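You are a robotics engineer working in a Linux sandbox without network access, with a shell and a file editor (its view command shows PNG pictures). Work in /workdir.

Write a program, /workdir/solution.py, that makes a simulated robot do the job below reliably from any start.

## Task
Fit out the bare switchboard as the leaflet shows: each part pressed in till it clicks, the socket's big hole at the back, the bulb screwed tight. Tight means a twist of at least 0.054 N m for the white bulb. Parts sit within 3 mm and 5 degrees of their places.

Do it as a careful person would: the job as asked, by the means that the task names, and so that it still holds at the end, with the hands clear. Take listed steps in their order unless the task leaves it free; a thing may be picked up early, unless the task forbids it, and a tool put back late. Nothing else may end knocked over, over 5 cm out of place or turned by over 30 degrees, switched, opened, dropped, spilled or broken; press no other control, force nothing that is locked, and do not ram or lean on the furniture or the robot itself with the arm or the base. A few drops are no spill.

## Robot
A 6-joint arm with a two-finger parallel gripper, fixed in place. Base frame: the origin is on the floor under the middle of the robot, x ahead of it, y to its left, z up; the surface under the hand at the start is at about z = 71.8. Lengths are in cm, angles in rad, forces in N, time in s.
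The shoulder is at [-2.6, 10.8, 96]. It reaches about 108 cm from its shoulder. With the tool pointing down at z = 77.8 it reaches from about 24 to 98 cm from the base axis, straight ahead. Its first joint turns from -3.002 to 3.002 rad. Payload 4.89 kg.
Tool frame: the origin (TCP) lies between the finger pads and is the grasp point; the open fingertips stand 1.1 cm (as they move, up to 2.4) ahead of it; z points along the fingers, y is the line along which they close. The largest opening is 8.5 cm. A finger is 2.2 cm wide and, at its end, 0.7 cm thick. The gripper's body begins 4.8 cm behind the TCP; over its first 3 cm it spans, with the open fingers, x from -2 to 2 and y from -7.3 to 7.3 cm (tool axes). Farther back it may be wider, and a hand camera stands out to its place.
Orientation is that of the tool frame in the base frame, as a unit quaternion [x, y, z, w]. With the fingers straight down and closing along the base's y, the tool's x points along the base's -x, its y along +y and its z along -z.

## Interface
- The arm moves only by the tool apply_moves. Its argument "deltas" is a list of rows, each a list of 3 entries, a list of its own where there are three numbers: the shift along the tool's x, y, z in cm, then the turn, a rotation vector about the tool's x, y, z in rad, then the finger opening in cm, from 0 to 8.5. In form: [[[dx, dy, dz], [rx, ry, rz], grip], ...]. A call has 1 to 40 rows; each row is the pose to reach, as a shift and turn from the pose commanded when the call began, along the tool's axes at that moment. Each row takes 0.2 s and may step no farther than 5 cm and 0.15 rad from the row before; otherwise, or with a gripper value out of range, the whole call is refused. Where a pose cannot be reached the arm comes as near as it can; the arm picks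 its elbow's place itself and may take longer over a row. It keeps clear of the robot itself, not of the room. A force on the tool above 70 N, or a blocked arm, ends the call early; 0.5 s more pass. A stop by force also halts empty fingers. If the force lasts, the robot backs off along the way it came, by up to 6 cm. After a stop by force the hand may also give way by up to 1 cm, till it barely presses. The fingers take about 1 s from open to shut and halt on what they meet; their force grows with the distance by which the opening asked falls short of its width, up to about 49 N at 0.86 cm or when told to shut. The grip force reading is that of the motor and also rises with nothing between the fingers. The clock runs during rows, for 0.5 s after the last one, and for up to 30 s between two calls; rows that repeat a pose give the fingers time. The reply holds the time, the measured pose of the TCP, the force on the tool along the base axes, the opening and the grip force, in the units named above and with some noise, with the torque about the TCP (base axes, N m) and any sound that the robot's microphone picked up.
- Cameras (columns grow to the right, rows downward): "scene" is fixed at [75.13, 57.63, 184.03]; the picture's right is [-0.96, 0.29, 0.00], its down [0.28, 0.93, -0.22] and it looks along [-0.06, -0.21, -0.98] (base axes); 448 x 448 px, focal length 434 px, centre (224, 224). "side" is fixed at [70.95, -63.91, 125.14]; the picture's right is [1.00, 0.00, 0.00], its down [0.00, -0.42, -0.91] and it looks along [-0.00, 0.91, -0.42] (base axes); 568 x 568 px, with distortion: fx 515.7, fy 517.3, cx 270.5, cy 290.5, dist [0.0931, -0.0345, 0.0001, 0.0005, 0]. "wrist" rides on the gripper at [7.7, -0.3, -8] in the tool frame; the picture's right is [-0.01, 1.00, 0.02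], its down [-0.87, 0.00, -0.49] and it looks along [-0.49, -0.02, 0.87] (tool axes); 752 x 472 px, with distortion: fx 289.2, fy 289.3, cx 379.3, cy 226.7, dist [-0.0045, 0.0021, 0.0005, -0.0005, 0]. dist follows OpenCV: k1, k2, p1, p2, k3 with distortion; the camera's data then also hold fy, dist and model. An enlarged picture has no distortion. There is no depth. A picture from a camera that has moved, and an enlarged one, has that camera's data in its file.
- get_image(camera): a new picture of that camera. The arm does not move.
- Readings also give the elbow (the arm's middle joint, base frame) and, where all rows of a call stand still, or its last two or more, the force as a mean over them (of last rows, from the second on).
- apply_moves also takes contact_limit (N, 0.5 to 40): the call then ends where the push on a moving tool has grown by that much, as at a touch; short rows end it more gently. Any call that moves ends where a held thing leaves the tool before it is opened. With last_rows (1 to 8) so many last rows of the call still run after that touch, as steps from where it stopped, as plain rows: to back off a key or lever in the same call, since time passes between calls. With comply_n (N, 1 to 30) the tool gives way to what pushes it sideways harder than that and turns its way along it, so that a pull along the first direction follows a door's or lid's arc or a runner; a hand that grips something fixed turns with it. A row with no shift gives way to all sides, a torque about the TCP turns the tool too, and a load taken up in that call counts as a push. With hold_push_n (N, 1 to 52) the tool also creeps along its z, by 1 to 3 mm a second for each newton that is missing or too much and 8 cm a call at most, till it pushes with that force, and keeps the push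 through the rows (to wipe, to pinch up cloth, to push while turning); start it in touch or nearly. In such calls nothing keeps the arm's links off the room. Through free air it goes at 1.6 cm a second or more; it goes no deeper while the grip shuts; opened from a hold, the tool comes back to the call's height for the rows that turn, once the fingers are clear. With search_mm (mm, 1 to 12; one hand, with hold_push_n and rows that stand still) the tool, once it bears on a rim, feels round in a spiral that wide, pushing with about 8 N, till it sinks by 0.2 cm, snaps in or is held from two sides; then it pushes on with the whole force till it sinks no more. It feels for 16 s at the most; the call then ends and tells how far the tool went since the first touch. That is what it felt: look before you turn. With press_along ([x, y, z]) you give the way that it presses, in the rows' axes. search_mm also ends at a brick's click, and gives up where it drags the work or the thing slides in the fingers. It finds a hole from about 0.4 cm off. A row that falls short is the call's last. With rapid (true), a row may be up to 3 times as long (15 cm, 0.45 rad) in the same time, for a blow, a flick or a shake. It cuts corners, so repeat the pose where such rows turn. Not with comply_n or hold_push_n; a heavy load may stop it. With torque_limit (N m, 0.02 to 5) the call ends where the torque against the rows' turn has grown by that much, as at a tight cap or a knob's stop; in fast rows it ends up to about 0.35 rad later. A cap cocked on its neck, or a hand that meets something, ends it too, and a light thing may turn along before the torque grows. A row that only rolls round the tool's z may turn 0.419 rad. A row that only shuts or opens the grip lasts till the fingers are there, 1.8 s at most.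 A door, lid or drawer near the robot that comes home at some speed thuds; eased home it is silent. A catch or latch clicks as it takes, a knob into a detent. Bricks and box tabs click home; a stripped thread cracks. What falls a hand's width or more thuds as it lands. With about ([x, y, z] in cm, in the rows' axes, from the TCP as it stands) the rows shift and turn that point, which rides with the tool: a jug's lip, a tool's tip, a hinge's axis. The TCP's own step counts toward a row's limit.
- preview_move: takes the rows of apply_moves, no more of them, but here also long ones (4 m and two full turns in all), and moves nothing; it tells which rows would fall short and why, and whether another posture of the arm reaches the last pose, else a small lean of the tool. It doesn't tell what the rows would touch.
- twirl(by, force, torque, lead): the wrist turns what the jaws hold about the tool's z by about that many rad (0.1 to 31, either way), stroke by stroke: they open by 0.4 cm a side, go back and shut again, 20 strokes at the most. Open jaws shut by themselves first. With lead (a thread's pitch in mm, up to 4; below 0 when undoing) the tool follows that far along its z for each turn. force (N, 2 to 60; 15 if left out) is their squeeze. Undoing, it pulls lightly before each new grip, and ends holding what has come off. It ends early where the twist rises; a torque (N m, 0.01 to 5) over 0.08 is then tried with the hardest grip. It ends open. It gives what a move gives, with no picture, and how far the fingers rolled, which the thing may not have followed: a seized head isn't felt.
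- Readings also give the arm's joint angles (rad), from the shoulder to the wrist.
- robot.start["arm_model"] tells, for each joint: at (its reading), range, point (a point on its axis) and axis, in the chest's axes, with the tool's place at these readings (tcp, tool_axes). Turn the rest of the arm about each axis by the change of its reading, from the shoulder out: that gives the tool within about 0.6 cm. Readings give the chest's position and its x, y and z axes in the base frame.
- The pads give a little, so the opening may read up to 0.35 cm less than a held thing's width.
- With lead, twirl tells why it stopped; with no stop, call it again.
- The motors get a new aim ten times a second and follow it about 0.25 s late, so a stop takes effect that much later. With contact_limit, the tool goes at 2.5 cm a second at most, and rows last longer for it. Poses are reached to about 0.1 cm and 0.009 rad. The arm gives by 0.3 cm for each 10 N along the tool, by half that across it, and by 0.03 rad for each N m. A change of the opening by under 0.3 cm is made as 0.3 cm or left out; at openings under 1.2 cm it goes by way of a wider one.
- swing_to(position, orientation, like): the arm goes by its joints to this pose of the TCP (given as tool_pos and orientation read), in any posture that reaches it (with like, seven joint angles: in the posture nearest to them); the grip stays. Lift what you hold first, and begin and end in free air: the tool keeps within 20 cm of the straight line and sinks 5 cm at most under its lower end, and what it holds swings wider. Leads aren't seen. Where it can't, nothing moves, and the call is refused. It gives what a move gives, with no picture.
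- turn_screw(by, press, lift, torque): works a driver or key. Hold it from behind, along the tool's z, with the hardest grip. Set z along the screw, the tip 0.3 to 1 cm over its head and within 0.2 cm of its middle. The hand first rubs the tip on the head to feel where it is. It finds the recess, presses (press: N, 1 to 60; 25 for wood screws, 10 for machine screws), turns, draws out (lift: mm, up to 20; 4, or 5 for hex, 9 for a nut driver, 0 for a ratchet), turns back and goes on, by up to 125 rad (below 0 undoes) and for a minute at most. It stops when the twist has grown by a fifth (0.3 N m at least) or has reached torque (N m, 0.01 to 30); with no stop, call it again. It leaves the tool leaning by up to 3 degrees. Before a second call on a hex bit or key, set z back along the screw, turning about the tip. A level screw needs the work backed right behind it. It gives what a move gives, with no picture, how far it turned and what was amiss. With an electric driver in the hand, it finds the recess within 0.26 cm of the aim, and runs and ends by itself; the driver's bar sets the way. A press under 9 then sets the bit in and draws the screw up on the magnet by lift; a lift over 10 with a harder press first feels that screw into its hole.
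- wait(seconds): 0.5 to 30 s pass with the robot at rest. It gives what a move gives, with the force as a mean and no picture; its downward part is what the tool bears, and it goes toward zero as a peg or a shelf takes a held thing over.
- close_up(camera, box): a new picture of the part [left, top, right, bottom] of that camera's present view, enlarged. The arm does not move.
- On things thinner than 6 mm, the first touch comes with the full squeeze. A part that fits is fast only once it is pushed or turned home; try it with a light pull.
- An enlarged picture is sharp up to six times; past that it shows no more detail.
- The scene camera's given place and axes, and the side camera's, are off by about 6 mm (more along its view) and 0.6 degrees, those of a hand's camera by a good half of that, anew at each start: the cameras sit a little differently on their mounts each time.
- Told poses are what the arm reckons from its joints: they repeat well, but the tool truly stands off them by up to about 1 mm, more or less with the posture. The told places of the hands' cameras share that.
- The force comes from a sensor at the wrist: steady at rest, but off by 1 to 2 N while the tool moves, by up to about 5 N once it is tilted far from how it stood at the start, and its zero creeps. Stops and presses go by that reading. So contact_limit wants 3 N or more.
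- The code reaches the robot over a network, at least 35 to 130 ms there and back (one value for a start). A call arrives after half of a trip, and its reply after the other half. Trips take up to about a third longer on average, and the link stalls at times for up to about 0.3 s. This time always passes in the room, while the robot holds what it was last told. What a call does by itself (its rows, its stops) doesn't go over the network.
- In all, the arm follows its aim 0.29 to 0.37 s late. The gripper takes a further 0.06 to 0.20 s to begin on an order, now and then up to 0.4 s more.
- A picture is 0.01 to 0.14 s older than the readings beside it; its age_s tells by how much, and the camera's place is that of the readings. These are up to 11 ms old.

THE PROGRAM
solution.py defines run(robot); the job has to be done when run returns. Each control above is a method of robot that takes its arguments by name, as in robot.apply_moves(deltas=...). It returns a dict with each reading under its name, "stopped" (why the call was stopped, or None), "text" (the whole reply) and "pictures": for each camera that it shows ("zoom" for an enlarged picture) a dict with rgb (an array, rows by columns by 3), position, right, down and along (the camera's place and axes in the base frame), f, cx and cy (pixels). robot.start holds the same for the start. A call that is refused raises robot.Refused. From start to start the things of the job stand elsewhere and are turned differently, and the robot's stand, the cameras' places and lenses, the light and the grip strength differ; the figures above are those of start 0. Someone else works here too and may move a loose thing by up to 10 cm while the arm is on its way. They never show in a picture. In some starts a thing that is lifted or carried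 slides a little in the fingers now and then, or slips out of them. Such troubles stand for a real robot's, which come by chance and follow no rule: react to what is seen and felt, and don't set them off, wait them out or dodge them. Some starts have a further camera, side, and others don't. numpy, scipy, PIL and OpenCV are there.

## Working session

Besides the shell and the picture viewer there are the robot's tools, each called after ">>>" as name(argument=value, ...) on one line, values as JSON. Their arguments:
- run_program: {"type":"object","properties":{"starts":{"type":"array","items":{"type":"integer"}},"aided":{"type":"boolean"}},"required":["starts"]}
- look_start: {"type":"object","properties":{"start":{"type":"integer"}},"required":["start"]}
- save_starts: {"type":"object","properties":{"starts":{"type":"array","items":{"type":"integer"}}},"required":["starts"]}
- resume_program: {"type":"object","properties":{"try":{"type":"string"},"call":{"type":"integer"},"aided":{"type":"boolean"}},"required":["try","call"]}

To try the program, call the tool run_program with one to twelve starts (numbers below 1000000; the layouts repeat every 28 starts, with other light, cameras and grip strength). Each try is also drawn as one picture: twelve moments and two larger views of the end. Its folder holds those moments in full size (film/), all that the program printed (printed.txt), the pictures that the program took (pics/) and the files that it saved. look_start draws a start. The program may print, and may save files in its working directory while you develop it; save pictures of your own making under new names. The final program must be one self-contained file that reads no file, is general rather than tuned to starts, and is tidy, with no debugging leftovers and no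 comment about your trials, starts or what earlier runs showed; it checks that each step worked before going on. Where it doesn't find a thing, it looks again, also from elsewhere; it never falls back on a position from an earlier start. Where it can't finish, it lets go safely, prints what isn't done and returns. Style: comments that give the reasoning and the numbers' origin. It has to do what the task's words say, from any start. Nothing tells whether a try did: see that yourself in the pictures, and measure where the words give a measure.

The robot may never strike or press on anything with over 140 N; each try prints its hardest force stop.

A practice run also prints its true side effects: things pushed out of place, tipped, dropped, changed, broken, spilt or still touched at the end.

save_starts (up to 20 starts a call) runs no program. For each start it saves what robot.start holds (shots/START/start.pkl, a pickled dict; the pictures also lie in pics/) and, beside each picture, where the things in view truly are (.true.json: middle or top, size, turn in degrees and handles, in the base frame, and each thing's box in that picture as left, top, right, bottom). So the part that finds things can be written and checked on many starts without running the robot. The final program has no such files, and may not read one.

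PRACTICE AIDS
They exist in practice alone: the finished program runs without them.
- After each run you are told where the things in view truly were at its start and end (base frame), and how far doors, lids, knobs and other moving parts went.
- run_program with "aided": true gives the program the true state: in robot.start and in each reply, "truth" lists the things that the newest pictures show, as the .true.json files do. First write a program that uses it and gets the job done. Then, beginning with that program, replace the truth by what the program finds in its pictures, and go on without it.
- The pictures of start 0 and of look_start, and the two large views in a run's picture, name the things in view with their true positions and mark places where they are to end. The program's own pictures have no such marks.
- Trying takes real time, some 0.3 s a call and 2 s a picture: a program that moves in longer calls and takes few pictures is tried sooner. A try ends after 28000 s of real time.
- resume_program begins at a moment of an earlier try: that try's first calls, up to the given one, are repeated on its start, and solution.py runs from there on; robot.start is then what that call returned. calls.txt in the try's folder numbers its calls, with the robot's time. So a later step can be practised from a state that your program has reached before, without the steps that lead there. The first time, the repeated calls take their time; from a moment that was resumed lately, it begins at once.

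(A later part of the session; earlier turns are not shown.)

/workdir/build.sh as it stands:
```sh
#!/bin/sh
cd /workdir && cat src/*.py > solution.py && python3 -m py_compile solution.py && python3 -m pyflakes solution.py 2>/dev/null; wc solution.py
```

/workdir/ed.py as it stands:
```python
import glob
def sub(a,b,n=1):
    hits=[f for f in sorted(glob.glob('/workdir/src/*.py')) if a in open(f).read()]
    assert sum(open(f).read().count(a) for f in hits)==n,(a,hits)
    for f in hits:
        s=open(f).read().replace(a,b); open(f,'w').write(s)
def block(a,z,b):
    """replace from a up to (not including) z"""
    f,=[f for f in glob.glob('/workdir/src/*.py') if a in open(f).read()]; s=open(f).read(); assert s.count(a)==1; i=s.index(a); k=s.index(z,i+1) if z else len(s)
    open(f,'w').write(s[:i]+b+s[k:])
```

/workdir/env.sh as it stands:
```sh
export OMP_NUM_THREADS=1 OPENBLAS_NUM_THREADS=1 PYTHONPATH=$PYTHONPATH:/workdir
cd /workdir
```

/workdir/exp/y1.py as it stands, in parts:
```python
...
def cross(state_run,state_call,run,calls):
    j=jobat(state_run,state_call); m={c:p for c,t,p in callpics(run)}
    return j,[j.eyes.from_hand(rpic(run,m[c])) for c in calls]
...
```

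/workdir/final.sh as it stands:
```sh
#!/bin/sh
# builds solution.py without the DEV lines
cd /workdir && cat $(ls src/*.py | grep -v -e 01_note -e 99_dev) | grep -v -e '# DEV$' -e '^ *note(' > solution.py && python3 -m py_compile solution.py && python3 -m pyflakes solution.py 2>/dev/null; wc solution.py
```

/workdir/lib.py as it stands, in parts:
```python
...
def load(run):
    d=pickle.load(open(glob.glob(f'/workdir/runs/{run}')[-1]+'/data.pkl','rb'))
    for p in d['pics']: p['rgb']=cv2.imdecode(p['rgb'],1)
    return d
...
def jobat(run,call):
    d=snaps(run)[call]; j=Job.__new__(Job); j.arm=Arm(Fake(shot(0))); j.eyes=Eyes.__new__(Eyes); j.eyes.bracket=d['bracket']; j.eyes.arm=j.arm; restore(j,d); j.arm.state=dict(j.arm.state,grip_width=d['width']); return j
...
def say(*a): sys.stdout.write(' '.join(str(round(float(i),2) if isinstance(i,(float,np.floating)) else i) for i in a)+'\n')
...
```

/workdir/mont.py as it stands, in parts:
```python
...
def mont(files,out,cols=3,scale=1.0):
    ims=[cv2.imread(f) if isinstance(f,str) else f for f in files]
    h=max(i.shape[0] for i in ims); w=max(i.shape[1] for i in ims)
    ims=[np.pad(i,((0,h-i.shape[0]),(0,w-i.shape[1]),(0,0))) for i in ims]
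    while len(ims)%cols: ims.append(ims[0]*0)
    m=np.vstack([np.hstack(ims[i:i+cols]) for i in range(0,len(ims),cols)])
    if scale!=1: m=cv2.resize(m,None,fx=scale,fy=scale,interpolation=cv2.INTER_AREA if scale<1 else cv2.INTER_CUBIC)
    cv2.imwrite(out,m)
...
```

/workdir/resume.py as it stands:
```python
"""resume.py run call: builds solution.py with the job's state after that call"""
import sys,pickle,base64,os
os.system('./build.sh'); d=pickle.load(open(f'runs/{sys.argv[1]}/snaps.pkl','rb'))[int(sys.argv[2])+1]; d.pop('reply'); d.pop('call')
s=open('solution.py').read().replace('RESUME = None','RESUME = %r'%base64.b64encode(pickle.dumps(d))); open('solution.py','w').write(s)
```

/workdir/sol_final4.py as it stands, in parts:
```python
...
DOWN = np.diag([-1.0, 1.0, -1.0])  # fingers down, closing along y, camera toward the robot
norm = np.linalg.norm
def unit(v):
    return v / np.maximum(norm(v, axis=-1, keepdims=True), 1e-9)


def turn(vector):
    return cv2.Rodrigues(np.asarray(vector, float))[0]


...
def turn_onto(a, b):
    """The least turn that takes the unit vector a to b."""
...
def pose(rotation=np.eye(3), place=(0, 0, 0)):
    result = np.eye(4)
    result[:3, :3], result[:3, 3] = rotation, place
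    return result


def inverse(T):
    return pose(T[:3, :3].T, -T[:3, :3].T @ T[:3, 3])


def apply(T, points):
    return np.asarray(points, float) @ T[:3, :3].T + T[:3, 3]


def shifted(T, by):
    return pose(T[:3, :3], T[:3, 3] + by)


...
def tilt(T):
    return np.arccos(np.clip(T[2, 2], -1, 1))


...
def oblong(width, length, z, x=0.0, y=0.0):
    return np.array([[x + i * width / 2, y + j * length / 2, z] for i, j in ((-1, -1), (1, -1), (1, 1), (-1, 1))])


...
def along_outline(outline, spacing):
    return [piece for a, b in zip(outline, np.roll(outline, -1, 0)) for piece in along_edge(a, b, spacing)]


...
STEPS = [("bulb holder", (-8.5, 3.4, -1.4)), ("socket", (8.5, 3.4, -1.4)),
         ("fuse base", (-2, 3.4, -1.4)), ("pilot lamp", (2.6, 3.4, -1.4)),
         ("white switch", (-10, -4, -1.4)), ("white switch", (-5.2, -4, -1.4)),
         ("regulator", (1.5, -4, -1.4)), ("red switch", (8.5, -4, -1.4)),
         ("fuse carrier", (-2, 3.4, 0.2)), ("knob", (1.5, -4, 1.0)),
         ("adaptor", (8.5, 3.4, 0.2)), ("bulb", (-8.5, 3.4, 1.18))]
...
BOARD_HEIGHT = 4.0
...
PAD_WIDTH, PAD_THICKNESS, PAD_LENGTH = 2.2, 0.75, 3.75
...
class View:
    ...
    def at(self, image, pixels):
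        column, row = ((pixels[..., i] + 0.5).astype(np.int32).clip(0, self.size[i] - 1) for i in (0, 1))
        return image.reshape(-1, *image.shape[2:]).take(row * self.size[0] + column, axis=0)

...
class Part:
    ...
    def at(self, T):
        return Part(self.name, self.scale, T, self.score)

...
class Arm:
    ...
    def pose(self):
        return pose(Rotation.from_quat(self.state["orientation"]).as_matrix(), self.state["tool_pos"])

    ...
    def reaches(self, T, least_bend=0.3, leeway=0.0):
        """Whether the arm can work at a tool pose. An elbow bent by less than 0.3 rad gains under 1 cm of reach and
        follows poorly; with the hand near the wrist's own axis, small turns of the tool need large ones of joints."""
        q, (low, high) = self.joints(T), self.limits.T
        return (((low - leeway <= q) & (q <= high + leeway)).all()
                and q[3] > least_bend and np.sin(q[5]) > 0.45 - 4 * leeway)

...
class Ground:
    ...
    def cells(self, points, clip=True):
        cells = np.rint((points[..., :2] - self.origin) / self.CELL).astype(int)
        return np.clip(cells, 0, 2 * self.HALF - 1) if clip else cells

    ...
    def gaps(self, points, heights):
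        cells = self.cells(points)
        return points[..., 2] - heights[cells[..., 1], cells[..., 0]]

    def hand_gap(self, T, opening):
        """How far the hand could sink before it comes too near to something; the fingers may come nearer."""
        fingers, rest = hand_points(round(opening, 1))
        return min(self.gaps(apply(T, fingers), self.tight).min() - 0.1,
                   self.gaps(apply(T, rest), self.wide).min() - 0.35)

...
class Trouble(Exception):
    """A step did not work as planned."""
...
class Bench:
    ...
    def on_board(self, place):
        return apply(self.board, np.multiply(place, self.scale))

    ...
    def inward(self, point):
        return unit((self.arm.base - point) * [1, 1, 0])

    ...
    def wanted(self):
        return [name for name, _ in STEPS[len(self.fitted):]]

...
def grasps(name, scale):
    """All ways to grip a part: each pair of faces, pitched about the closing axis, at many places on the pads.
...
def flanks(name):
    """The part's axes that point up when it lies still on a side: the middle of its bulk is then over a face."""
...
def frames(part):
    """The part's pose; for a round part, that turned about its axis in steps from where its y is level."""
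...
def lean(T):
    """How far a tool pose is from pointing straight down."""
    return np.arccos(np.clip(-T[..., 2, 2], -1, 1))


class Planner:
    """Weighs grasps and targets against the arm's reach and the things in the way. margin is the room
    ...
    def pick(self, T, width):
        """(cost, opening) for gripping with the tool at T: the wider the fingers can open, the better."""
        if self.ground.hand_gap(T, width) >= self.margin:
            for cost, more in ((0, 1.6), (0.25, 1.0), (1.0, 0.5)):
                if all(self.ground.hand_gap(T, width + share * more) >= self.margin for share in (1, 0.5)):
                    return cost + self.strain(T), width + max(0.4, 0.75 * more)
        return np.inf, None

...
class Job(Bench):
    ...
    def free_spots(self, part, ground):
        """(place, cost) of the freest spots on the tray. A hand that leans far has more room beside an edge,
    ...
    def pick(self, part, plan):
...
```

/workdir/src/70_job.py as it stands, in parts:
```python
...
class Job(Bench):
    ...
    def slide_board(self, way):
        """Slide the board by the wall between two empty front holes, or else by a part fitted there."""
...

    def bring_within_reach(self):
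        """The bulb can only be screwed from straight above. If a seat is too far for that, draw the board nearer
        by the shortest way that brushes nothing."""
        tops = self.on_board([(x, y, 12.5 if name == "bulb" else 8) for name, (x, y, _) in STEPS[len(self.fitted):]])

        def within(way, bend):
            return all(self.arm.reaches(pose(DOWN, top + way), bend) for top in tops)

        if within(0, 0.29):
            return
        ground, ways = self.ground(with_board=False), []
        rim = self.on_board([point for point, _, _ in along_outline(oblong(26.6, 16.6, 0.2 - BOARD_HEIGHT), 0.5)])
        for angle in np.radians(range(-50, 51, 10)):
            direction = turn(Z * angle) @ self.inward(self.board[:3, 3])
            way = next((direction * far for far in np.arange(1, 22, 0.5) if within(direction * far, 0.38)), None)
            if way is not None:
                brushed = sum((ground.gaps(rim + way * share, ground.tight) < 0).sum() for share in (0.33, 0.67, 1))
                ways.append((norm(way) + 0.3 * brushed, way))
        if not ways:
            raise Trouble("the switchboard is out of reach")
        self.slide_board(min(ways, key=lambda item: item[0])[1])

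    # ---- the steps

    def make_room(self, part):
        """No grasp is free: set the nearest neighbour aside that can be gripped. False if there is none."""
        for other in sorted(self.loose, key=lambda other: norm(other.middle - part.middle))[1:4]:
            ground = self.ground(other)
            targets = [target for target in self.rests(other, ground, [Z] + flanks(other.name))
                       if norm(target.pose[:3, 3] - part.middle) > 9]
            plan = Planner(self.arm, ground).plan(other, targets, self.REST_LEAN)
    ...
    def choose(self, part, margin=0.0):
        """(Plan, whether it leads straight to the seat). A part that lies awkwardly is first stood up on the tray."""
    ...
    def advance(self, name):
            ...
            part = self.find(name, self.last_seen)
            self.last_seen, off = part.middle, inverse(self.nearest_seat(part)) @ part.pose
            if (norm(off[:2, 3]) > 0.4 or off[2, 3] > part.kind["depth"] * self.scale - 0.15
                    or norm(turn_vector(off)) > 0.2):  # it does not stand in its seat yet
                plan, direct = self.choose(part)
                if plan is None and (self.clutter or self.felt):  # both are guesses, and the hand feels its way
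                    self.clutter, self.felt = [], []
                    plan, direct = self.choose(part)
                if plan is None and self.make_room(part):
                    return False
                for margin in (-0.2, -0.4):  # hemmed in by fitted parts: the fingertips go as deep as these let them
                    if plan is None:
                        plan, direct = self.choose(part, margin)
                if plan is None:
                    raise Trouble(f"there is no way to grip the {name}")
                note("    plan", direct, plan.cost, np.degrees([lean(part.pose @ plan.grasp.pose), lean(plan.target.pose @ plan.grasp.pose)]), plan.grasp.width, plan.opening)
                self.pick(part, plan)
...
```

```bash
cd /workdir && . ./env.sh && python3 - <<'E'
from ed import *
block("    def bring_within_reach(self):","    # ---- the steps",'''    def freest(self, ways):
        """Of these ways for the board to slide, a short one on which it brushes nothing."""
        ground = self.ground(with_board=False)
        rim = self.on_board([point for point, _, _ in along_outline(oblong(26.6, 16.6, 0.2 - BOARD_HEIGHT), 0.5)])

        def brushed(way):
            return sum((ground.gaps(rim + way * share, ground.tight) < 0).sum() for share in (0.33, 0.67, 1))

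        return min(ways, key=lambda way: norm(way) + 0.3 * brushed(way))

    def bring_within_reach(self):
        """The bulb can only be screwed from straight above. If a seat is too far for that, draw the board nearer."""
        tops = self.on_board([(x, y, 12.5 if name == "bulb" else 8) for name, (x, y, _) in STEPS[len(self.fitted):]])

        def within(way, bend):
            return all(self.arm.reaches(pose(DOWN, top + way), bend) for top in tops)

        if within(0, 0.29):
            return
        ways = []
        for angle in np.radians(range(-50, 51, 10)):
            direction = turn(Z * angle) @ self.inward(self.board[:3, 3])
            ways += itertools.islice((way for way in np.outer(np.arange(1, 22, 0.5), direction) if within(way, 0.38)), 1)
        if not ways:
            raise Trouble("the switchboard is out of reach")
        self.slide_board(self.freest(ways))

    def draw_board_off(self, part):
        """Slide the board a finger's width away from a part that lies against its wall. False if it lies elsewhere."""
        place, half = apply(inverse(self.board), part.middle), np.multiply((13, 8, np.inf), self.scale)
        to_wall = self.board[:3, :3] @ (place.clip(-half, half) - place)
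        if not 0 < norm(to_wall) < part.shape.radius + 3:
            return False
        way = PAD_WIDTH * unit(to_wall)
        self.slide_board(self.freest([way + aside * np.cross(Z, way) for aside in (0, 0.7, -0.7)]))
        return True

''')
sub("""                if plan is None and self.make_room(part):""","""                if plan is None and (self.draw_board_off(part) or self.make_room(part)):""")
E
grep -n "PAD_WIDTH *[,=]" src/*.py | head -2; ./build.sh; awk 'length>120' src/70_job.py | grep -v note; 
cat > exp/z13.py <<'E'
"""dropped parts elsewhere: is there a plan?"""
exec(open('lib.py').read())
import os, collections
where=sys.argv[1]; rng=np.random.default_rng(3); runs=[os.path.basename(r) for r in sorted(glob.glob('runs/041*')) if '424' not in r]
t0=time.time(); res=collections.Counter(); keep=[]
while time.time()-t0<480:
    run=runs[rng.integers(len(runs))]; L=[l for l in open(f'runs/{run}/log.txt') if ' == ' in l]
    l=L[rng.choice([0,1,2,3,3,4,6,7,8,9,9,10,11])]; call=int(l.split()[0]); j=jobat(run,call); name=j.wanted()[0]; j.clutter=[]; j.felt=[]
    old=[p for p in j.loose if p.name==name]
    if not old: continue
    j.loose.remove(old[0]); ups=flanks(name)+[Z]*(name!='bulb'); g=j.ground()
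    for _ in range(200):
        up=ups[rng.integers(len(ups))]
        R=turn(Z*rng.uniform(0,6.28))@turn_onto(up,Z); c=old[0].shape.corners@R.T; s=j.scale
        if where=='tray':
            wall=rng.choice(['right','rack','rackend'])
            p,z={'right':((15.5*s-c[:,0].min()+.15,rng.uniform(-9,2)),0),'rackend':((15.5*s-c[:,0].min()+.15,rng.uniform(4,10)),0),'rack':((rng.uniform(-5,12),3.5*s-c[:,1].max()-.15),.85*s)}[wall]
            part=old[0].at(j.tray@pose(R,(*p,z-c[:,2].min())))
        else:
            wall='top'; p=(rng.uniform(-12,10),rng.uniform(-7,7)); part=old[0].at(j.board@pose(R,(*p,-c[:,2].min())))
            gap=g.gaps(apply(part.pose,part.shape.point),g.exact).min()
            if gap<-0.9: continue
            part.pose=shifted(part.pose,-gap*Z)
        if g.gaps(apply(part.pose,part.shape.point),g.exact).min()>-0.1: break
    else: continue
    j.loose.append(part)
    for m in (0,-.2,-.4,None):
        if m is None: break
        plan,direct=j.choose(part,m)
        if plan: break
    res[m]+=1
    if m!=0: say(run,name,wall,np.array(p),round(np.degrees(tilt(part.pose))),m,plan and plan.cost,'near',min([norm(o.middle-part.middle) for o in j.loose if o is not part],default=99)); keep.append((run,call,name,part.pose,m))
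    sys.stdout.flush(); pickle.dump(keep,open(f'exp/z13_{where}.pkl','wb'))
say(dict(res))
E
(timeout 570 python3 exp/z13.py tray > exp/z13_0.txt 2>&1 & timeout 570 python3 exp/z13.py top > exp/z13_1.txt 2>&1; wait); cat exp/z13_0.txt exp/z13_1.txt | cut -c1-200 | tail -50
```

```text
src/20_parts.py:128:PAD_WIDTH, PAD_THICKNESS, PAD_LENGTH = 2.2, 0.75, 3.75
src/50_bench.py:242:        tips = apply(arm.pose, oblong(PAD_WIDTH, 1, tip_reach(0)))[:, 2].min()
  2428  16360 131233 solution.py
            ways += itertools.islice((way for way in np.outer(np.arange(1, 22, 0.5), direction) if within(way, 0.38)), 1)
041_start487 bulb holder right [17.83 -1.06] 116 None None near 4.38
041_start488 red switch rackend [18.28  8.55] 81 None None near 7.73
041_start485 knob right [18.58 -3.58] 90 None None near 12.1
041_start488 adaptor rack [9.4  0.29] 90 None None near 6.2
041_start481 bulb holder rackend [17.68  8.71] 116 None None near 12.97
041_start485 fuse base right [17.92 -6.12] 81 None None near 7.39
{None: 6, 0: 27}
041_start473 red switch top [ 9.09 -5.81] 81 None None near 30.03
041_start484 fuse carrier top [5.53 6.72] 108 None None near 31.23
041_start488 fuse carrier top [-11.13   6.52] 113 None None near 13.82
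{0: 77, None: 3}
```

```bash
cd /workdir && . ./env.sh && python3 - <<'E'
from ed import *
sub("""            ways += itertools.islice((way for way in np.outer(np.arange(1, 22, 0.5), direction) if within(way, 0.38)), 1)
""","""            ways += [direction * far for far in np.arange(1, 22, 0.5) if within(direction * far, 0.38)][:1]
""")
E
cat > exp/z14.py <<'E'
exec(open('lib.py').read())
ims=[]
for where in ('tray','top'):
  for run,call,name,P,m in pickle.load(open(f'exp/z13_{where}.pkl','rb')):
    j=jobat(run,call); j.clutter=[]; j.felt=[]; old=[p for p in j.loose if p.name==name][0]; j.loose.remove(old); part=old.at(P); j.loose.append(part)
    g=j.ground(part); pl=Planner(j.arm,g); gaps=[];n=0
    for f in frames(part):
        for gr in grasps(name,j.scale):
            T=f@gr.pose
            if lean(T)<1.4:
                gaps.append(min(g.hand_gap(T,gr.width+e) for e in (0,.5))); n+=gaps[-1]>0 and pl.pick(T,gr.width)[0]<np.inf
    say(run,name,where,'best gap',max(gaps),'pickable',n,'free spots',len(j.free_spots(part,g)),'board-frame',apply(inverse(j.board),part.middle))
    h=j.ground(); c=h.cells(part.middle); w=h.exact[c[1]-60:c[1]+60,c[0]-60:c[0]+60]
    im=cv2.applyColorMap(np.clip((w-j.table)*30,0,255).astype('u1'),cv2.COLORMAP_TURBO); im=cv2.resize(im[::-1],(300,300),interpolation=0); cv2.putText(im,name,(5,20),0,.6,(255,255,255),1); ims.append(im)
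mont(ims,'v/a.png',5,1)
E
python3 exp/z14.py; sed -n 20,76p src/20_parts.py | grep -n "grips\|\": dict\|def " | cut -c1-150
```

```text
041_start487 bulb holder tray best gap -0.6 pickable 0 free spots 5 board-frame [-15.34  -7.12  -1.64]
041_start488 red switch tray best gap -1.35 pickable 0 free spots 7 board-frame [-16.11  14.12  -2.45]
041_start485 knob tray best gap -1.16 pickable 0 free spots 5 board-frame [-6.1  11.57 -2.77]
041_start488 adaptor tray best gap -0.8 pickable 0 free spots 7 board-frame [-23.46   5.82  -1.6 ]
041_start481 bulb holder tray best gap -0.61 pickable 0 free spots 5 board-frame [-15.86   9.32  -1.75]
041_start485 fuse base tray best gap -0.73 pickable 0 free spots 7 board-frame [-10.56  11.19  -1.54]
041_start473 red switch top best gap 1.31 pickable 0 free spots 7 board-frame [ 9.56 -7.18  1.52]
041_start484 fuse carrier top best gap 1.93 pickable 0 free spots 7 board-frame [6.54 7.73 2.19]
041_start488 fuse carrier top best gap -0.44 pickable 0 free spots 7 board-frame [-9.86  7.17  1.91]
8:def grip(axis, width, z0, z1, length=0.0, y=0.0):
18:    "bulb holder": dict(
21:        grips=[grip(None, 3.1, 2.5, 4.1), grip(None, 5.0, 1.4, 2.2)],
23:    "socket": dict(
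26:        grips=[grip(X, 5.0, 1.4, 3.0, 5.0), grip(Y, 5.0, 1.4, 3.0, 5.0)],
28:    "fuse base": dict(
31:        grips=[grip(X, 3.0, 1.4, 2.6, 5.2), grip(Y, 5.2, 1.4, 2.6, 3.0)],
33:    "pilot lamp": dict(
37:        grips=[grip(None, 2.1, 1.4, 2.5), grip(Z, 2.9, 0.95, 1.95, 1.0)],
39:    "white switch": dict(
41:        grips=[grip(X, 2.6, 1.4, 2.2, 4.6), grip(Y, 4.6, 1.4, 2.2, 2.6)],
43:    "regulator": dict(
47:        grips=[grip(X, 4.6, 1.4, 2.35, 4.6), grip(Y, 4.6, 1.4, 2.35, 4.6)],
49:    "red switch": dict(
51:        grips=[grip(X, 3.0, 1.4, 2.2, 4.6), grip(Y, 4.6, 1.4, 2.2, 3.0)],
53:    "fuse carrier": dict(
56:        grips=[grip(X, 1.4, 1.75, 3.0, 3.5), grip(Y, 4.8, 1.0, 1.75, 2.4), grip(Y, 4.0, 1.75, 3.0, 0.9)],
```

View /workdir/v/a.png

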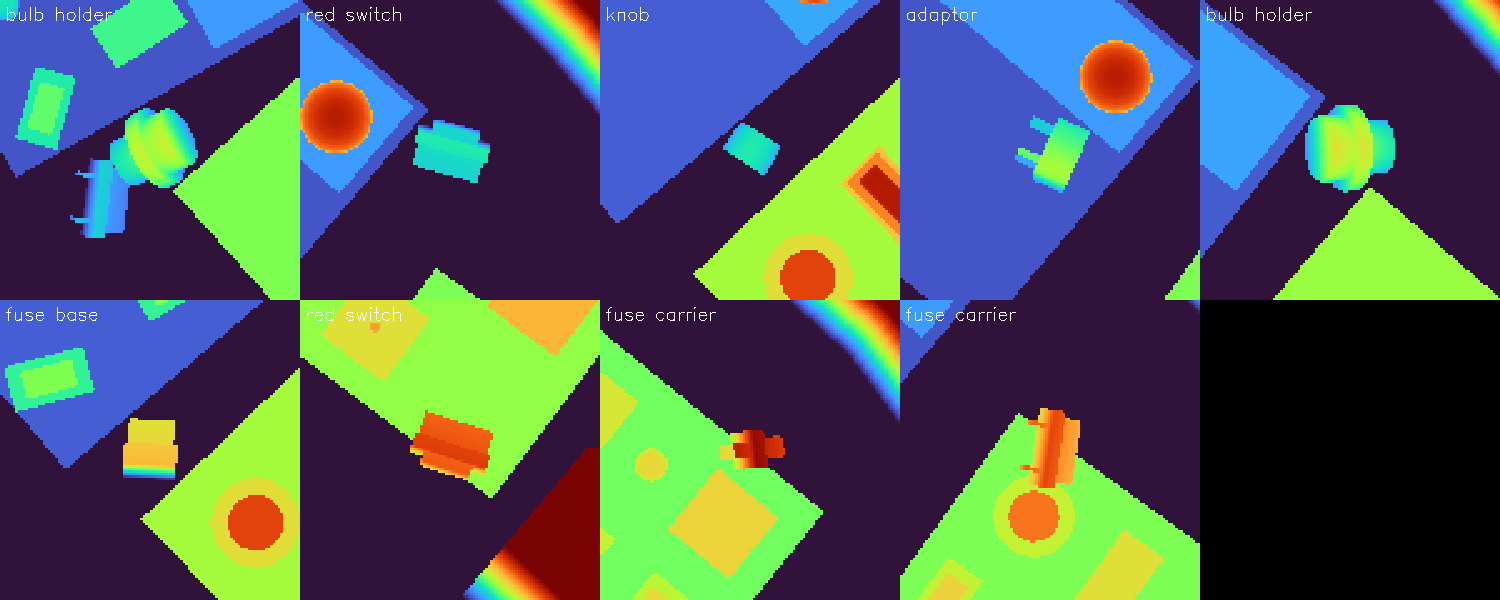

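```bash
cd /workdir && . ./env.sh && ./build.sh && python3 lint.py && python3 arity.py | grep -v "np\." | cut -c1-300; python3 - <<'E'
exec(open('lib.py').read())
# offline smoke test of the two callers of freest()
for run,call,name,P,m in pickle.load(open('exp/z13_tray.pkl','rb')):
    j=jobat(run,call); j.clutter=[]; old=[p for p in j.loose if p.name==name][0]; j.loose.remove(old); part=old.at(P); j.loose.append(part)
    def sl(way): say('  way',j.board[:3,:3].T@way); j.board=shifted(j.board,way)
    j.slide_board=sl; r=j.draw_board_off(part); say(run,name,r, r and bool(j.choose(part)[0]))
j=jobat('041_start485',60); j.board=shifted(j.board,-16*j.inward(j.board[:3,3])); j.slide_board=sl; t=time.time(); j.bring_within_reach(); say(time.time()-t)
E
```

```text
  2428  16362 131219 solution.py
unused ['_', '__getattr__', 'dev']
unknown attrs ['_replace', 'b64decode', 'close_up', 'cost', 'equations', 'format_exc', 'frame', 'get_image', 'grasp', 'loads', 'max_bound', 'min_bound', 'neighbors', 'points', 'process_time', 'simplices', 'slack', 'target', 'volume', 'write', 'x']
  way [2.2 0.  0. ]
041_start487 bulb holder True True
041_start488 red switch False False
  way [ 0.  -2.2  0. ]
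041_start485 knob True False
041_start488 adaptor False False
  way [ 1.41 -2.28  0.  ]
041_start481 bulb holder True True
  way [ 0.  -2.2  0. ]
041_start485 fuse base True True
  way [-12.31   2.19   0.  ]
0.18
```

>>> run_program(starts=[500,502,503,504,505,506])

```text
start 500: the program ran to its end; ended at 889 s after 534 calls; force stops 1, the hardest at 70 N; side effects: none; picture: runs/045_start500/film.png
truly, at the start (base frame, cm): bare switchboard middle [70.8, 42.3, 73.4], turned -37.0 degrees; bulb holder middle [33.4, 61.5, 74.2], turned 146.0 degrees; three-pin module middle [37.7, 77.4, 73.7], turned -73.0 degrees; china fuse base middle [51.9, 57.6, 73.5], turned 101.0 degrees; pilot lamp middle [57.5, 55.0, 72.4], turned -44.0 degrees; white switch middle [26.9, 62.5, 73.6], turned 107.0 degrees; white switch middle [42.6, 46.4, 72.8], turned 30.0 degrees; fan regulator middle [32.7, 71.9, 73.8], turned -61.0 degrees; red switch middle [44.4, 62.8, 73.6], turned -27.0 degrees; china fuse carrier middle [49.3, 67.4, 73.8], turned 139.0 degrees; regulator knob middle [38.0, 53.6, 73.1], turned 13.0 degrees; blue adaptor middle [43.0, 72.3, 74.0], turned -37.0 degrees; white bulb middle [55.3, 62.9, 75.8], turned 45.0 degrees
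truly, at the end (base frame, cm): bare switchboard middle [70.8, 42.3, 73.4], turned -37.0 degrees; bulb holder middle [66.0, 50.1, 76.0], turned 132.0 degrees; three-pin module middle [79.6, 39.9, 75.5], turned -37.0 degrees; china fuse base middle [71.2, 46.2, 75.3], turned -37.0 degrees; pilot lamp middle [74.9, 43.5, 75.4], turned 78.0 degrees; white switch middle [60.4, 45.1, 75.4], turned 143.0 degrees; white switch middle [64.2, 42.2, 75.4], turned -37.0 degrees; fan regulator middle [69.6, 38.2, 75.6], turned -127.0 degrees; red switch middle [75.1, 34.0, 75.4], turned -37.0 degrees; china fuse carrier middle [71.2, 46.2, 77.2], turned 143.0 degrees; regulator knob middle [69.6, 38.2, 77.3], turned -34.0 degrees; blue adaptor middle [79.7, 40.1, 77.4], turned -37.0 degrees; white bulb middle [66.0, 50.1, 80.1], turned -85.0 degrees; fittings board middle [41.9, 64.2, 72.2], turned -37.0 degrees
truly, parts that move: power key slides from 0 (shut) to 2 (open) mm: -0 at the start, -0 to -0 on the way, -0 at the end; plus key slides from 0 (shut) to 2 (open) mm: -0 at the start, -0 to -0 on the way, -0 at the end; matchbox tray slides from 0 (shut) to 33 (open) mm: 0 at the start, 0 to 0 on the way, 0 at the end; minus key slides from 0 (shut) to 2 (open) mm: -0 at the start, -0 to -0 on the way, -0 at the end
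Trying again: the fingers did not close on the pilot lamp as they should.
Trying again: stopped on the way: stopped in row 8: the held thing left the tool; the commanded pose is now the measured one.
Looking for the knob.
Each part has clicked in, and the bulb is tight.

start 502: the program ran to its end; ended at 1003 s after 553 calls; force stops 0; side effects: none; picture: runs/045_start502/film.png
truly, at the start (base frame, cm): bare switchboard middle [79.7, 35.7, 74.2], turned -57.0 degrees; bulb holder middle [50.8, 63.7, 75.0], turned 156.0 degrees; three-pin module middle [53.1, 80.0, 74.4], turned 11.0 degrees; china fuse base middle [58.6, 53.7, 74.3], turned -149.0 degrees; pilot lamp middle [50.1, 55.8, 74.1], turned 110.0 degrees; white switch middle [38.3, 69.5, 74.3], turned -103.0 degrees; white switch middle [53.1, 49.8, 74.5], turned 86.0 degrees; fan regulator middle [43.8, 75.1, 74.5], turned 114.0 degrees; red switch middle [54.5, 59.1, 74.5], turned 52.0 degrees; china fuse carrier middle [59.5, 41.1, 73.5], turned -58.0 degrees; regulator knob middle [45.1, 61.4, 74.0], turned 145.0 degrees; blue adaptor middle [58.2, 70.1, 74.8], turned -60.0 degrees; white bulb middle [68.9, 65.0, 74.1], turned 16.0 degrees
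truly, at the end (base frame, cm): bare switchboard middle [79.7, 35.7, 74.2], turned -57.0 degrees; bulb holder middle [78.1, 44.0, 76.7], turned 80.0 degrees; three-pin module middle [86.6, 30.8, 76.2], turned -57.0 degrees; china fuse base middle [81.4, 38.9, 76.0], turned 123.0 degrees; pilot lamp middle [83.7, 35.3, 76.1], turned -112.0 degrees; white switch middle [74.0, 37.7, 76.1], turned -57.0 degrees; white switch middle [71.6, 41.5, 76.1], turned 123.0 degrees; fan regulator middle [77.4, 32.5, 76.3], turned 33.0 degrees; red switch middle [80.9, 27.0, 76.1], turned 123.0 degrees; china fuse carrier middle [81.4, 38.9, 77.8], turned -57.0 degrees; regulator knob middle [77.4, 32.5, 77.9], turned 132.0 degrees; blue adaptor middle [86.8, 30.8, 77.9], turned -57.0 degrees; white bulb middle [78.1, 44.0, 80.5], turned 52.0 degrees
truly, parts that move: matchbox tray slides from 0 (shut) to 39 (open) mm: 0 at the start, 0 to 0 on the way, 0 at the end
Something lies where the pilot lamp was to be set down.
Each part has clicked in, and the bulb is tight.

start 503: the program ran to its end; ended at 864 s after 489 calls; force stops 1, the hardest at 70 N; side effects: none; picture: runs/045_start503/film.png
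truly, at the start (base frame, cm): bare switchboard middle [69.0, 33.4, 74.7], turned -34.0 degrees; bulb holder middle [41.1, 72.8, 75.6], turned 75.0 degrees; three-pin module middle [44.7, 66.0, 75.0], turned -102.0 degrees; china fuse base middle [53.5, 49.9, 74.8], turned 63.0 degrees; pilot lamp middle [37.2, 63.0, 74.6], turned 150.0 degrees; white switch middle [34.1, 70.5, 75.0], turned 55.0 degrees; white switch middle [45.8, 46.9, 75.0], turned 76.0 degrees; fan regulator middle [48.0, 77.0, 75.2], turned 72.0 degrees; red switch middle [43.2, 57.5, 75.0], turned 157.0 degrees; china fuse carrier middle [54.6, 62.1, 75.1], turned 118.0 degrees; regulator knob middle [29.0, 67.3, 73.7], turned 42.0 degrees; blue adaptor middle [51.0, 69.3, 75.3], turned -62.0 degrees; white bulb middle [63.3, 59.9, 75.0], turned 83.0 degrees
truly, at the end (base frame, cm): bare switchboard middle [69.0, 33.4, 74.7], turned -34.0 degrees; bulb holder middle [63.8, 41.0, 77.4], turned 71.0 degrees; three-pin module middle [78.0, 31.5, 76.8], turned -34.0 degrees; china fuse base middle [69.2, 37.4, 76.6], turned 146.0 degrees; pilot lamp middle [73.1, 34.8, 76.8], turned -77.0 degrees; white switch middle [58.4, 35.6, 76.8], turned -34.0 degrees; white switch middle [62.4, 33.0, 76.8], turned 147.0 degrees; fan regulator middle [68.0, 29.3, 77.0], turned 147.0 degrees; red switch middle [73.9, 25.4, 76.8], turned 146.0 degrees; china fuse carrier middle [69.2, 37.4, 78.5], turned 147.0 degrees; regulator knob middle [68.0, 29.3, 78.7], turned 38.0 degrees; blue adaptor middle [78.1, 31.7, 78.7], turned -34.0 degrees; white bulb middle [63.7, 41.0, 81.5], turned 154.0 degrees; fittings board middle [46.5, 62.4, 73.6], turned -62.0 degrees
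truly, parts that move: matchbox tray slides from 0 (shut) to 35 (open) mm: 0 at the start, 0 to 0 on the way, 0 at the end; brass gas spindle turns from 0 (shut) to 160 (open) degrees: 0 at the start, 0 to 0 on the way, 0 at the end
Each part has clicked in, and the bulb is tight.

start 504: the program ran to its end; ended at 865 s after 524 calls; force stops 0; side effects: none; picture: runs/045_start504/film.png
truly, at the start (base frame, cm): bare switchboard middle [69.4, 37.1, 73.7], turned -31.0 degrees; bulb holder middle [43.6, 61.9, 74.5], turned -55.0 degrees; three-pin module middle [47.6, 74.9, 74.0], turned -175.0 degrees; china fuse base middle [45.9, 54.1, 73.8], turned 121.0 degrees; pilot lamp middle [40.6, 51.1, 73.6], turned -44.0 degrees; white switch middle [31.2, 59.1, 73.2], turned 35.0 degrees; white switch middle [46.4, 47.6, 74.0], turned 136.0 degrees; fan regulator middle [39.2, 68.3, 74.2], turned -55.0 degrees; red switch middle [53.1, 50.0, 74.0], turned 32.0 degrees; china fuse carrier middle [53.3, 60.4, 74.1], turned 123.0 degrees; regulator knob middle [36.5, 60.8, 73.5], turned 100.0 degrees; blue adaptor middle [49.1, 66.6, 74.3], turned -55.0 degrees; white bulb middle [62.4, 59.3, 73.6], turned 160.0 degrees
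truly, at the end (base frame, cm): bare switchboard middle [74.2, 38.9, 73.7], turned -32.0 degrees; bulb holder middle [69.1, 45.8, 76.2], turned -87.0 degrees; three-pin module middle [82.6, 37.5, 75.7], turned -31.0 degrees; china fuse base middle [74.3, 42.6, 75.5], turned 148.0 degrees; pilot lamp middle [77.9, 40.4, 75.6], turned 167.0 degrees; white switch middle [68.1, 38.3, 75.6], turned -32.0 degrees; white switch middle [64.3, 40.6, 75.6], turned 148.0 degrees; fan regulator middle [73.4, 35.0, 75.8], turned -122.0 degrees; red switch middle [79.0, 31.6, 75.6], turned -32.0 degrees; china fuse carrier middle [74.3, 42.6, 77.3], turned 148.0 degrees; regulator knob middle [73.4, 35.0, 77.4], turned 81.0 degrees; blue adaptor middle [82.7, 37.6, 77.5], turned -32.0 degrees; white bulb middle [69.1, 45.8, 80.0], turned -87.0 degrees; fittings board middle [45.8, 59.8, 72.7], turned -55.0 degrees
truly, parts that move: matchbox tray slides from 0 (shut) to 34 (open) mm: 0 at the start, 0 to 0 on the way, 0 at the end
Each part has clicked in, and the bulb is tight.

start 505: the program ran to its end; ended at 836 s after 485 calls; force stops 0; side effects: none; picture: runs/045_start505/film.png
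truly, at the start (base frame, cm): bare switchboard middle [69.8, 36.1, 73.6], turned -53.0 degrees; bulb holder middle [41.8, 70.2, 74.5], turned -103.0 degrees; three-pin module middle [48.0, 76.3, 73.9], turned -86.0 degrees; china fuse base middle [61.9, 59.5, 73.8], turned 83.0 degrees; pilot lamp middle [49.0, 56.7, 73.5], turned 74.0 degrees; white switch middle [38.9, 76.1, 73.1], turned -33.0 degrees; white switch middle [57.2, 51.9, 73.9], turned -38.0 degrees; fan regulator middle [48.3, 64.3, 74.1], turned -178.0 degrees; red switch middle [54.7, 62.8, 73.9], turned -153.0 degrees; china fuse carrier middle [60.0, 68.3, 74.0], turned 143.0 degrees; regulator knob middle [39.1, 57.6, 72.6], turned 136.0 degrees; blue adaptor middle [53.9, 73.0, 74.2], turned -37.0 degrees; white bulb middle [65.8, 64.0, 76.0], turned -40.0 degrees
truly, at the end (base frame, cm): bare switchboard middle [69.9, 36.1, 73.6], turned -53.0 degrees; bulb holder middle [67.6, 44.6, 76.2], turned -142.0 degrees; three-pin module middle [77.4, 31.5, 75.7], turned -53.0 degrees; china fuse base middle [71.4, 39.6, 75.5], turned -53.0 degrees; pilot lamp middle [74.0, 36.1, 75.6], turned -64.0 degrees; white switch middle [63.8, 37.8, 75.6], turned -53.0 degrees; white switch middle [61.0, 41.5, 75.6], turned -53.0 degrees; fan regulator middle [67.6, 32.6, 75.9], turned -144.0 degrees; red switch middle [71.7, 27.2, 75.6], turned 127.0 degrees; china fuse carrier middle [71.4, 39.6, 77.3], turned 127.0 degrees; regulator knob middle [67.6, 32.6, 77.5], turned 83.0 degrees; blue adaptor middle [77.5, 31.6, 77.5], turned -53.0 degrees; white bulb middle [67.6, 44.7, 80.2], turned 172.0 degrees
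truly, parts that move: matchbox tray slides from 0 (shut) to 35 (open) mm: 0 at the start, 0 to 0 on the way, 0 at the end
Each part has clicked in, and the bulb is tight.

start 506: the program ran to its end; ended at 844 s after 497 calls; force stops 1, the hardest at 70 N; side effects: none; picture: runs/045_start506/film.png
truly, at the start (base frame, cm): bare switchboard middle [67.6, 43.3, 74.7], turned -38.0 degrees; bulb holder middle [37.9, 65.3, 75.5], turned 163.0 degrees; three-pin module middle [38.0, 81.1, 75.0], turned 76.0 degrees; china fuse base middle [41.1, 56.7, 74.8], turned -100.0 degrees; pilot lamp middle [37.5, 48.9, 73.8], turned 106.0 degrees; white switch middle [29.3, 68.1, 75.0], turned -14.0 degrees; white switch middle [44.5, 46.7, 75.0], turned 120.0 degrees; fan regulator middle [34.4, 71.0, 75.2], turned -61.0 degrees; red switch middle [49.2, 51.8, 75.0], turned -179.0 degrees; china fuse carrier middle [54.0, 67.7, 74.3], turned 49.0 degrees; regulator knob middle [34.1, 59.7, 74.5], turned -131.0 degrees; blue adaptor middle [43.3, 71.3, 75.3], turned -44.0 degrees; white bulb middle [53.8, 61.2, 77.0], turned 66.0 degrees
truly, at the end (base frame, cm): bare switchboard middle [67.5, 43.3, 74.7], turned -38.0 degrees; bulb holder middle [63.2, 50.7, 77.2], turned 117.0 degrees; three-pin module middle [75.8, 40.8, 76.7], turned -38.0 degrees; china fuse base middle [68.0, 47.0, 76.5], turned -38.0 degrees; pilot lamp middle [71.4, 44.3, 76.7], turned 105.0 degrees; white switch middle [57.8, 46.1, 76.7], turned -38.0 degrees; white switch middle [61.4, 43.3, 76.7], turned 142.0 degrees; fan regulator middle [66.3, 39.4, 76.9], turned -128.0 degrees; red switch middle [71.5, 35.4, 76.7], turned 142.0 degrees; china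 fuse carrier middle [68.0, 46.9, 78.3], turned 142.0 degrees; regulator knob middle [66.3, 39.4, 78.5], turned 161.0 degrees; blue adaptor middle [75.9, 41.0, 78.5], turned -38.0 degrees; white bulb middle [63.2, 50.7, 81.1], turned -22.0 degrees; fittings board middle [41.4, 63.8, 73.7], turned -44.0 degrees
truly, parts that move: matchbox tray slides from 0 (shut) to 34 (open) mm: 0 at the start, 0 to 0 on the way, 0 at the end
Each part has clicked in, and the bulb is tight.
```

```bash
cd /workdir && . ./env.sh && cp solution.py sol_045.py; grep -n -B3 -A3 "board sought" runs/045_start504/log.txt | cut -c1-140 | head -20; head -12 runs/045_start504/log.txt | cut -c1-160; echo; grep -B8 -A10 "Something lies" runs/045_start502/log.txt | cut -c1-170; echo; grep -B6 -A8 "did not close" runs/045_start500/log.txt | cut -c1-170; echo; grep -B2 -A4 "force on the tool\|70 N" runs/045_start50[36]/log.txt | cut -c14-170 | head -30; grep -A9 "== knob" runs/045_start500/log.txt | cut -c1-120
```

```text
5 leaflet 0.84 [89.46  5.52 71.99] -0.84 0.95
7 board 0.9 [69.75 37.17 75.27] 0.94
16 calibration [-0.   -0.21  0.04  0.16 -0.   -0.    0.    0.15 -0.06 -0.32  0.  ] [0.95 1.   1.   1.   1.  ]
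23 touch -0.13
27 board 0.92 [74.51 38.94 75.27] 0.94
36 calibration [ 0.   -0.19  0.12 -0.04 -0.    0.   -0.    0.13 -0.15 -0.15  0.  ] [0.94 1.   1.   1.   1.  ]
43 touch 0.04
45 leaflet 0.84 [89.25  5.72 72.05] -0.84 0.95
47 tray 0.88 [45.74 59.83 71.8 ] -0.97
49 tray 0.82 [45.81 59.84 71.76] -0.97
53     seen [('red switch', 0.92, 0), ('adaptor', 0.96, 0), ('bulb', 0.87, 76), ('regulator', 0.92, 0), ('fuse base', 0.85, 0), ('fuse carrier', 0.81, 0), ('bul
57     seen [('red switch', 0.86, 0), ('fuse base', 0.85, 0), ('knob', 0.93, 0), ('pilot lamp', 0.8, 89), ('white switch', 0.84, 0), ('white switch', 0.84, 0)] 

170     seen [('red switch', 0.93, 0), ('white switch', 0.9, 0), ('knob', 0.94, 0), ('pilot lamp', 0.9, 90)] 12
170     plan False 6.17 [29.84 60.  ] 1.95 3.15
172     last look 0.82 [-0.    0.02  0.  ]
175     grip 1.95 1.92 16.5 [0.2  0.06 0.24]
176     weight -1.16
178     held 0.8 0.8 [-0.01 -0.03 -0.01] [-0. -0. -0.]
181     held 0.91 0.91 [-0.   -0.01 -0.  ] [ 0. -0.  0.]
182     set down [0.   0.03 2.7 ] 0.0 60.01
182 !! Something lies where the pilot lamp was to be set down.
187     seen [('red switch', 0.89, 0)] 12
188     held 0.97 0.97 [ 0.  0. -0.] [ 0. -0.  0.]
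190     held 0.95 0.95 [ 0. -0. -0.] [ 0. -0.  0.]
192     set down [-0.01  0.03  0.02] 0.0 59.95
192     eased [ 0.43 -0.28  0.51]
199     seen [('pilot lamp', 0.95, 0)] 13
199     plan True 0.91 [0.21 0.  ] 1.95 3.15
201     last look 0.97 [ 0.02 -0.02  0.  ]
204     grip 1.95 1.92 16.1 [ 0.17 -0.08  0.77]
205     weight -0.77

131     seated 0.82 [0.01 0.02 0.02] [ 0. -0.  0.]
131 == pilot lamp 225.0 43.86
135     seen [('pilot lamp', 0.89, 78)] 0
135     plan False 3.23 [12.93 66.  ] 2.1 3.3
137     last look 0.94 [-0.01  0.12 -0.  ]
141     grip 2.1 1.6 0.1 [0.17 0.22 0.43]
142 !! Trying again: the fingers did not close on the pilot lamp as they should.
146     board 0.91 [-0.01  0.01 -0.02]
150     seen [('pilot lamp', 0.85, 79)] 0
154     seen [('pilot lamp', 0.87, 78)] 0
154     plan False 6.89 [ 8.54 12.  ] 2.1 3.3
157     last look 0.92 [0.04 0.04 0.  ]
160     grip 2.1 2.04 16.0 [ 0.    0.08 -0.16]
161     weight -1.0
163     held 0.95 0.95 [ 0.04 -0.    0.01] [ 0. -0.  0.]

t503/log.txt-67     push 20 0.53 [-2.42 -1.05 13.6 ] None
t503/log.txt-68     push 28 0.44 [-4.95 -2.74 26.99] None
t503/log.txt:69     stop: stopped in row 5: the force on the tool passed its limit at 70 N (the readings are from after the stop); the c
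t503/log.txt-69     heard: snap 139.4
t503/log.txt:69     push 32 0.04 [1.27 0.26 2.12] stopped in row 5: the force on the tool passed its limit at 70 N (the readings are from after the stop); th
t503/log.txt-69     eased [1.27 0.26 2.12]
t503/log.txt-69     eased [1.27 0.26 2.12]
t503/log.txt-76     board 0.84 [ 0.01 -0.02  0.02]
t503/log.txt-76     seated 0.87 [-0.01 -0.    0.06] [0. 0. 0.]

t506/log.txt-55     light push 0.93
t506/log.txt-56     push 20 0.49 [-3.52 -2.5  16.12] None
t506/log.txt:57     stop: stopped in row 5: the force on the tool passed its limit at 70 N (the readings are from after the stop); the c
t506/log.txt-57     heard: snap 106.5
t506/log.txt:57     push 28 0.01 [-3.51 -3.24  2.25] stopped in row 5: the force on the tool passed its limit at 70 N (the readings are from after the stop);
t506/log.txt-57     eased [-3.51 -3.24  2.25]
t506/log.txt-57     eased [-3.51 -3.24  2.25]
t506/log.txt-64     board 0.85 [-0.04  0.    0.03]
t506/log.txt-64     seated 0.86 [-0.01 -0.    0.05] [0. 0. 0.]
415 == knob 664.2 88.88
419     seen [('knob', 0.92, 0)] 5
419     plan True 0.1 [0. 0.] 2.78 3.98
421     last look 0.96 [-0.02  0.03 -0.  ]
424     grip 2.78 2.75 17.1 [-0.11 -0.04  0.65]
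425     weight -0.44
427     held 1.01 1.01 [-0.03  0.   -0.01] [-0. -0. -0.]
428     stop: stopped in row 8: the held thing left the tool; the commanded pose is now the measured one
428 !! Trying again: stopped on the way: stopped in row 8: the held thing left the tool; the commanded pose is now the m
432     board 0.89 [-0.01  0.04 -0.01]
```

```bash
cd /workdir && . ./env.sh && python3 resume.py 045_start500 428
```

```text
  2428  16362 131219 solution.py
```

>>> resume_program(try="044_start500", call=401)

```text
start 500: the program ran to its end; ended at 726 s after 56 calls; force stops 0; side effects: none; picture: runs/046_start500/film.png
truly, at the start (base frame, cm): bare switchboard middle [70.8, 42.3, 73.4], turned -37.0 degrees; bulb holder middle [33.4, 61.5, 74.2], turned 146.0 degrees; three-pin module middle [37.7, 77.4, 73.7], turned -73.0 degrees; china fuse base middle [51.9, 57.6, 73.5], turned 101.0 degrees; pilot lamp middle [57.5, 55.0, 72.4], turned -44.0 degrees; white switch middle [26.9, 62.5, 73.6], turned 107.0 degrees; white switch middle [42.6, 46.4, 72.8], turned 30.0 degrees; fan regulator middle [32.7, 71.9, 73.8], turned -61.0 degrees; red switch middle [44.4, 62.8, 73.6], turned -27.0 degrees; china fuse carrier middle [49.3, 67.4, 73.8], turned 139.0 degrees; regulator knob middle [38.0, 53.6, 73.1], turned 13.0 degrees; blue adaptor middle [43.0, 72.3, 74.0], turned -37.0 degrees; white bulb middle [55.3, 62.9, 75.8], turned 45.0 degrees
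truly, at the end (base frame, cm): bare switchboard middle [72.1, 41.3, 73.4], turned -36.0 degrees; bulb holder middle [67.2, 49.0, 76.0], turned 80.0 degrees; three-pin module middle [81.0, 39.1, 75.5], turned -36.0 degrees; china fuse base middle [72.5, 45.3, 75.3], turned -36.0 degrees; pilot lamp middle [76.2, 42.6, 75.4], turned -43.0 degrees; white switch middle [61.7, 43.9, 75.4], turned 144.0 degrees; white switch middle [65.6, 41.1, 75.4], turned -36.0 degrees; fan regulator middle [71.0, 37.2, 75.6], turned -127.0 degrees; red switch middle [76.6, 33.1, 75.4], turned -36.0 degrees; china fuse carrier middle [72.5, 45.3, 77.2], turned 144.0 degrees; regulator knob middle [71.0, 37.2, 77.3], turned 51.0 degrees; blue adaptor middle [43.0, 72.3, 74.0], turned -37.0 degrees; white bulb middle [55.3, 62.9, 75.8], turned 45.0 degrees
truly, parts that move: power key slides from 0 (shut) to 2 (open) mm: -0 at the start, -0 to -0 on the way, -0 at the end; plus key slides from 0 (shut) to 2 (open) mm: -0 at the start, -0 to -0 on the way, -0 at the end; matchbox tray slides from 0 (shut) to 33 (open) mm: 0 at the start, 0 to 0 on the way, 0 at the end
Trying again: the knob has slipped out of the fingers.
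Looking for the knob.
Giving up: dev stop.
Not done: the adaptor is not fitted; the bulb is not fitted.
```

```bash
cd /workdir && . ./env.sh && cut -c1-130 runs/046_start500/log.txt | sed -n 4,16p; ./final.sh; python3 lint.py; python3 arity.py | grep -v "np\." | cut -c1-250; awk 'length>120' solution.py; grep -n "DEV\|note(\|open(\|truth" solution.py; cp solution.py sol_final5.py; sed -n 1,40p solution.py; grep -n -i "#.*\b\(start\|starts\|trial\|trials\|run\|runs\|tried\|earlier\)\b" solution.py
```

```text
5 !! Looking for the knob.
7     board 0.89 [ 0.01 -0.    0.02]
11     seen [('knob', 0.7, 85)] 5
15     seen [('knob', 0.73, 88)] 5
17     board 0.91 [-0.02  0.01  0.05]
20     slid [ 1.76 -1.32  0.  ] [ 1.47 -1.04 -0.01] [-7.87  6.02  2.22] None
25     board 0.89 [-0.1   0.05 -0.02]
29     seen [('knob', 0.78, 88)] 0
29     plan True 6.82 [141.24  54.  ] 2.78 3.18
31     last look 0.86 [-0.01 -0.03 -0.  ]
34     grip 2.78 2.75 17.6 [ 0.19 -0.07  0.07]
35     weight -0.62
37     held 0.68 0.68 [0.02 0.01 0.01] [ 0. -0. -0.]
  2338  15883 126498 solution.py
unused ['_', 'run']
unknown attrs ['Refused', '_replace', 'close_up', 'cost', 'equations', 'frame', 'get_image', 'grasp', 'max_bound', 'min_bound', 'neighbors', 'points', 'simplices', 'slack', 'start', 'volume', 'x']
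"""Fit out the switchboard as its leaflet shows.

The board, the tray and the parts are found by fitting solid models of them to the edges in the pictures.
The parts are then fitted in the leaflet's order. Each is measured anew just before it is gripped and again in the
fingers, and is stood up on the tray first if it lies awkwardly. It counts as fitted once its click was heard (for
the bulb: its twist was felt) and two views show it in its seat. What slips out or is moved away is sought again.

Lengths are in cm, angles in rad, forces in N. A pose is a 4 x 4 matrix in the base frame.
"""
import collections
import contextlib
import functools
import itertools

import cv2
import numpy as np
from scipy.optimize import least_squares
from scipy.spatial import ConvexHull
from scipy.spatial.transform import Rotation

# ------------------------------------------------------------------ geometry

X, Y, Z = np.eye(3)
DOWN = np.diag([-1.0, 1.0, -1.0])  # fingers down, closing along y, camera toward the robot
norm = np.linalg.norm


def unit(v):
    return v / np.maximum(norm(v, axis=-1, keepdims=True), 1e-9)


def turn(vector):
    return cv2.Rodrigues(np.asarray(vector, float))[0]


def turn_vector(matrix):
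    return Rotation.from_matrix(matrix[:3, :3]).as_rotvec()


def turn_onto(a, b):
206:# the whole kit comes larger or smaller by one factor, which is measured on the board at the start.
307:ROUGH_TABLE = 71.8  # as the task tells it, good to about 1 cm; only the first search starts from it
```

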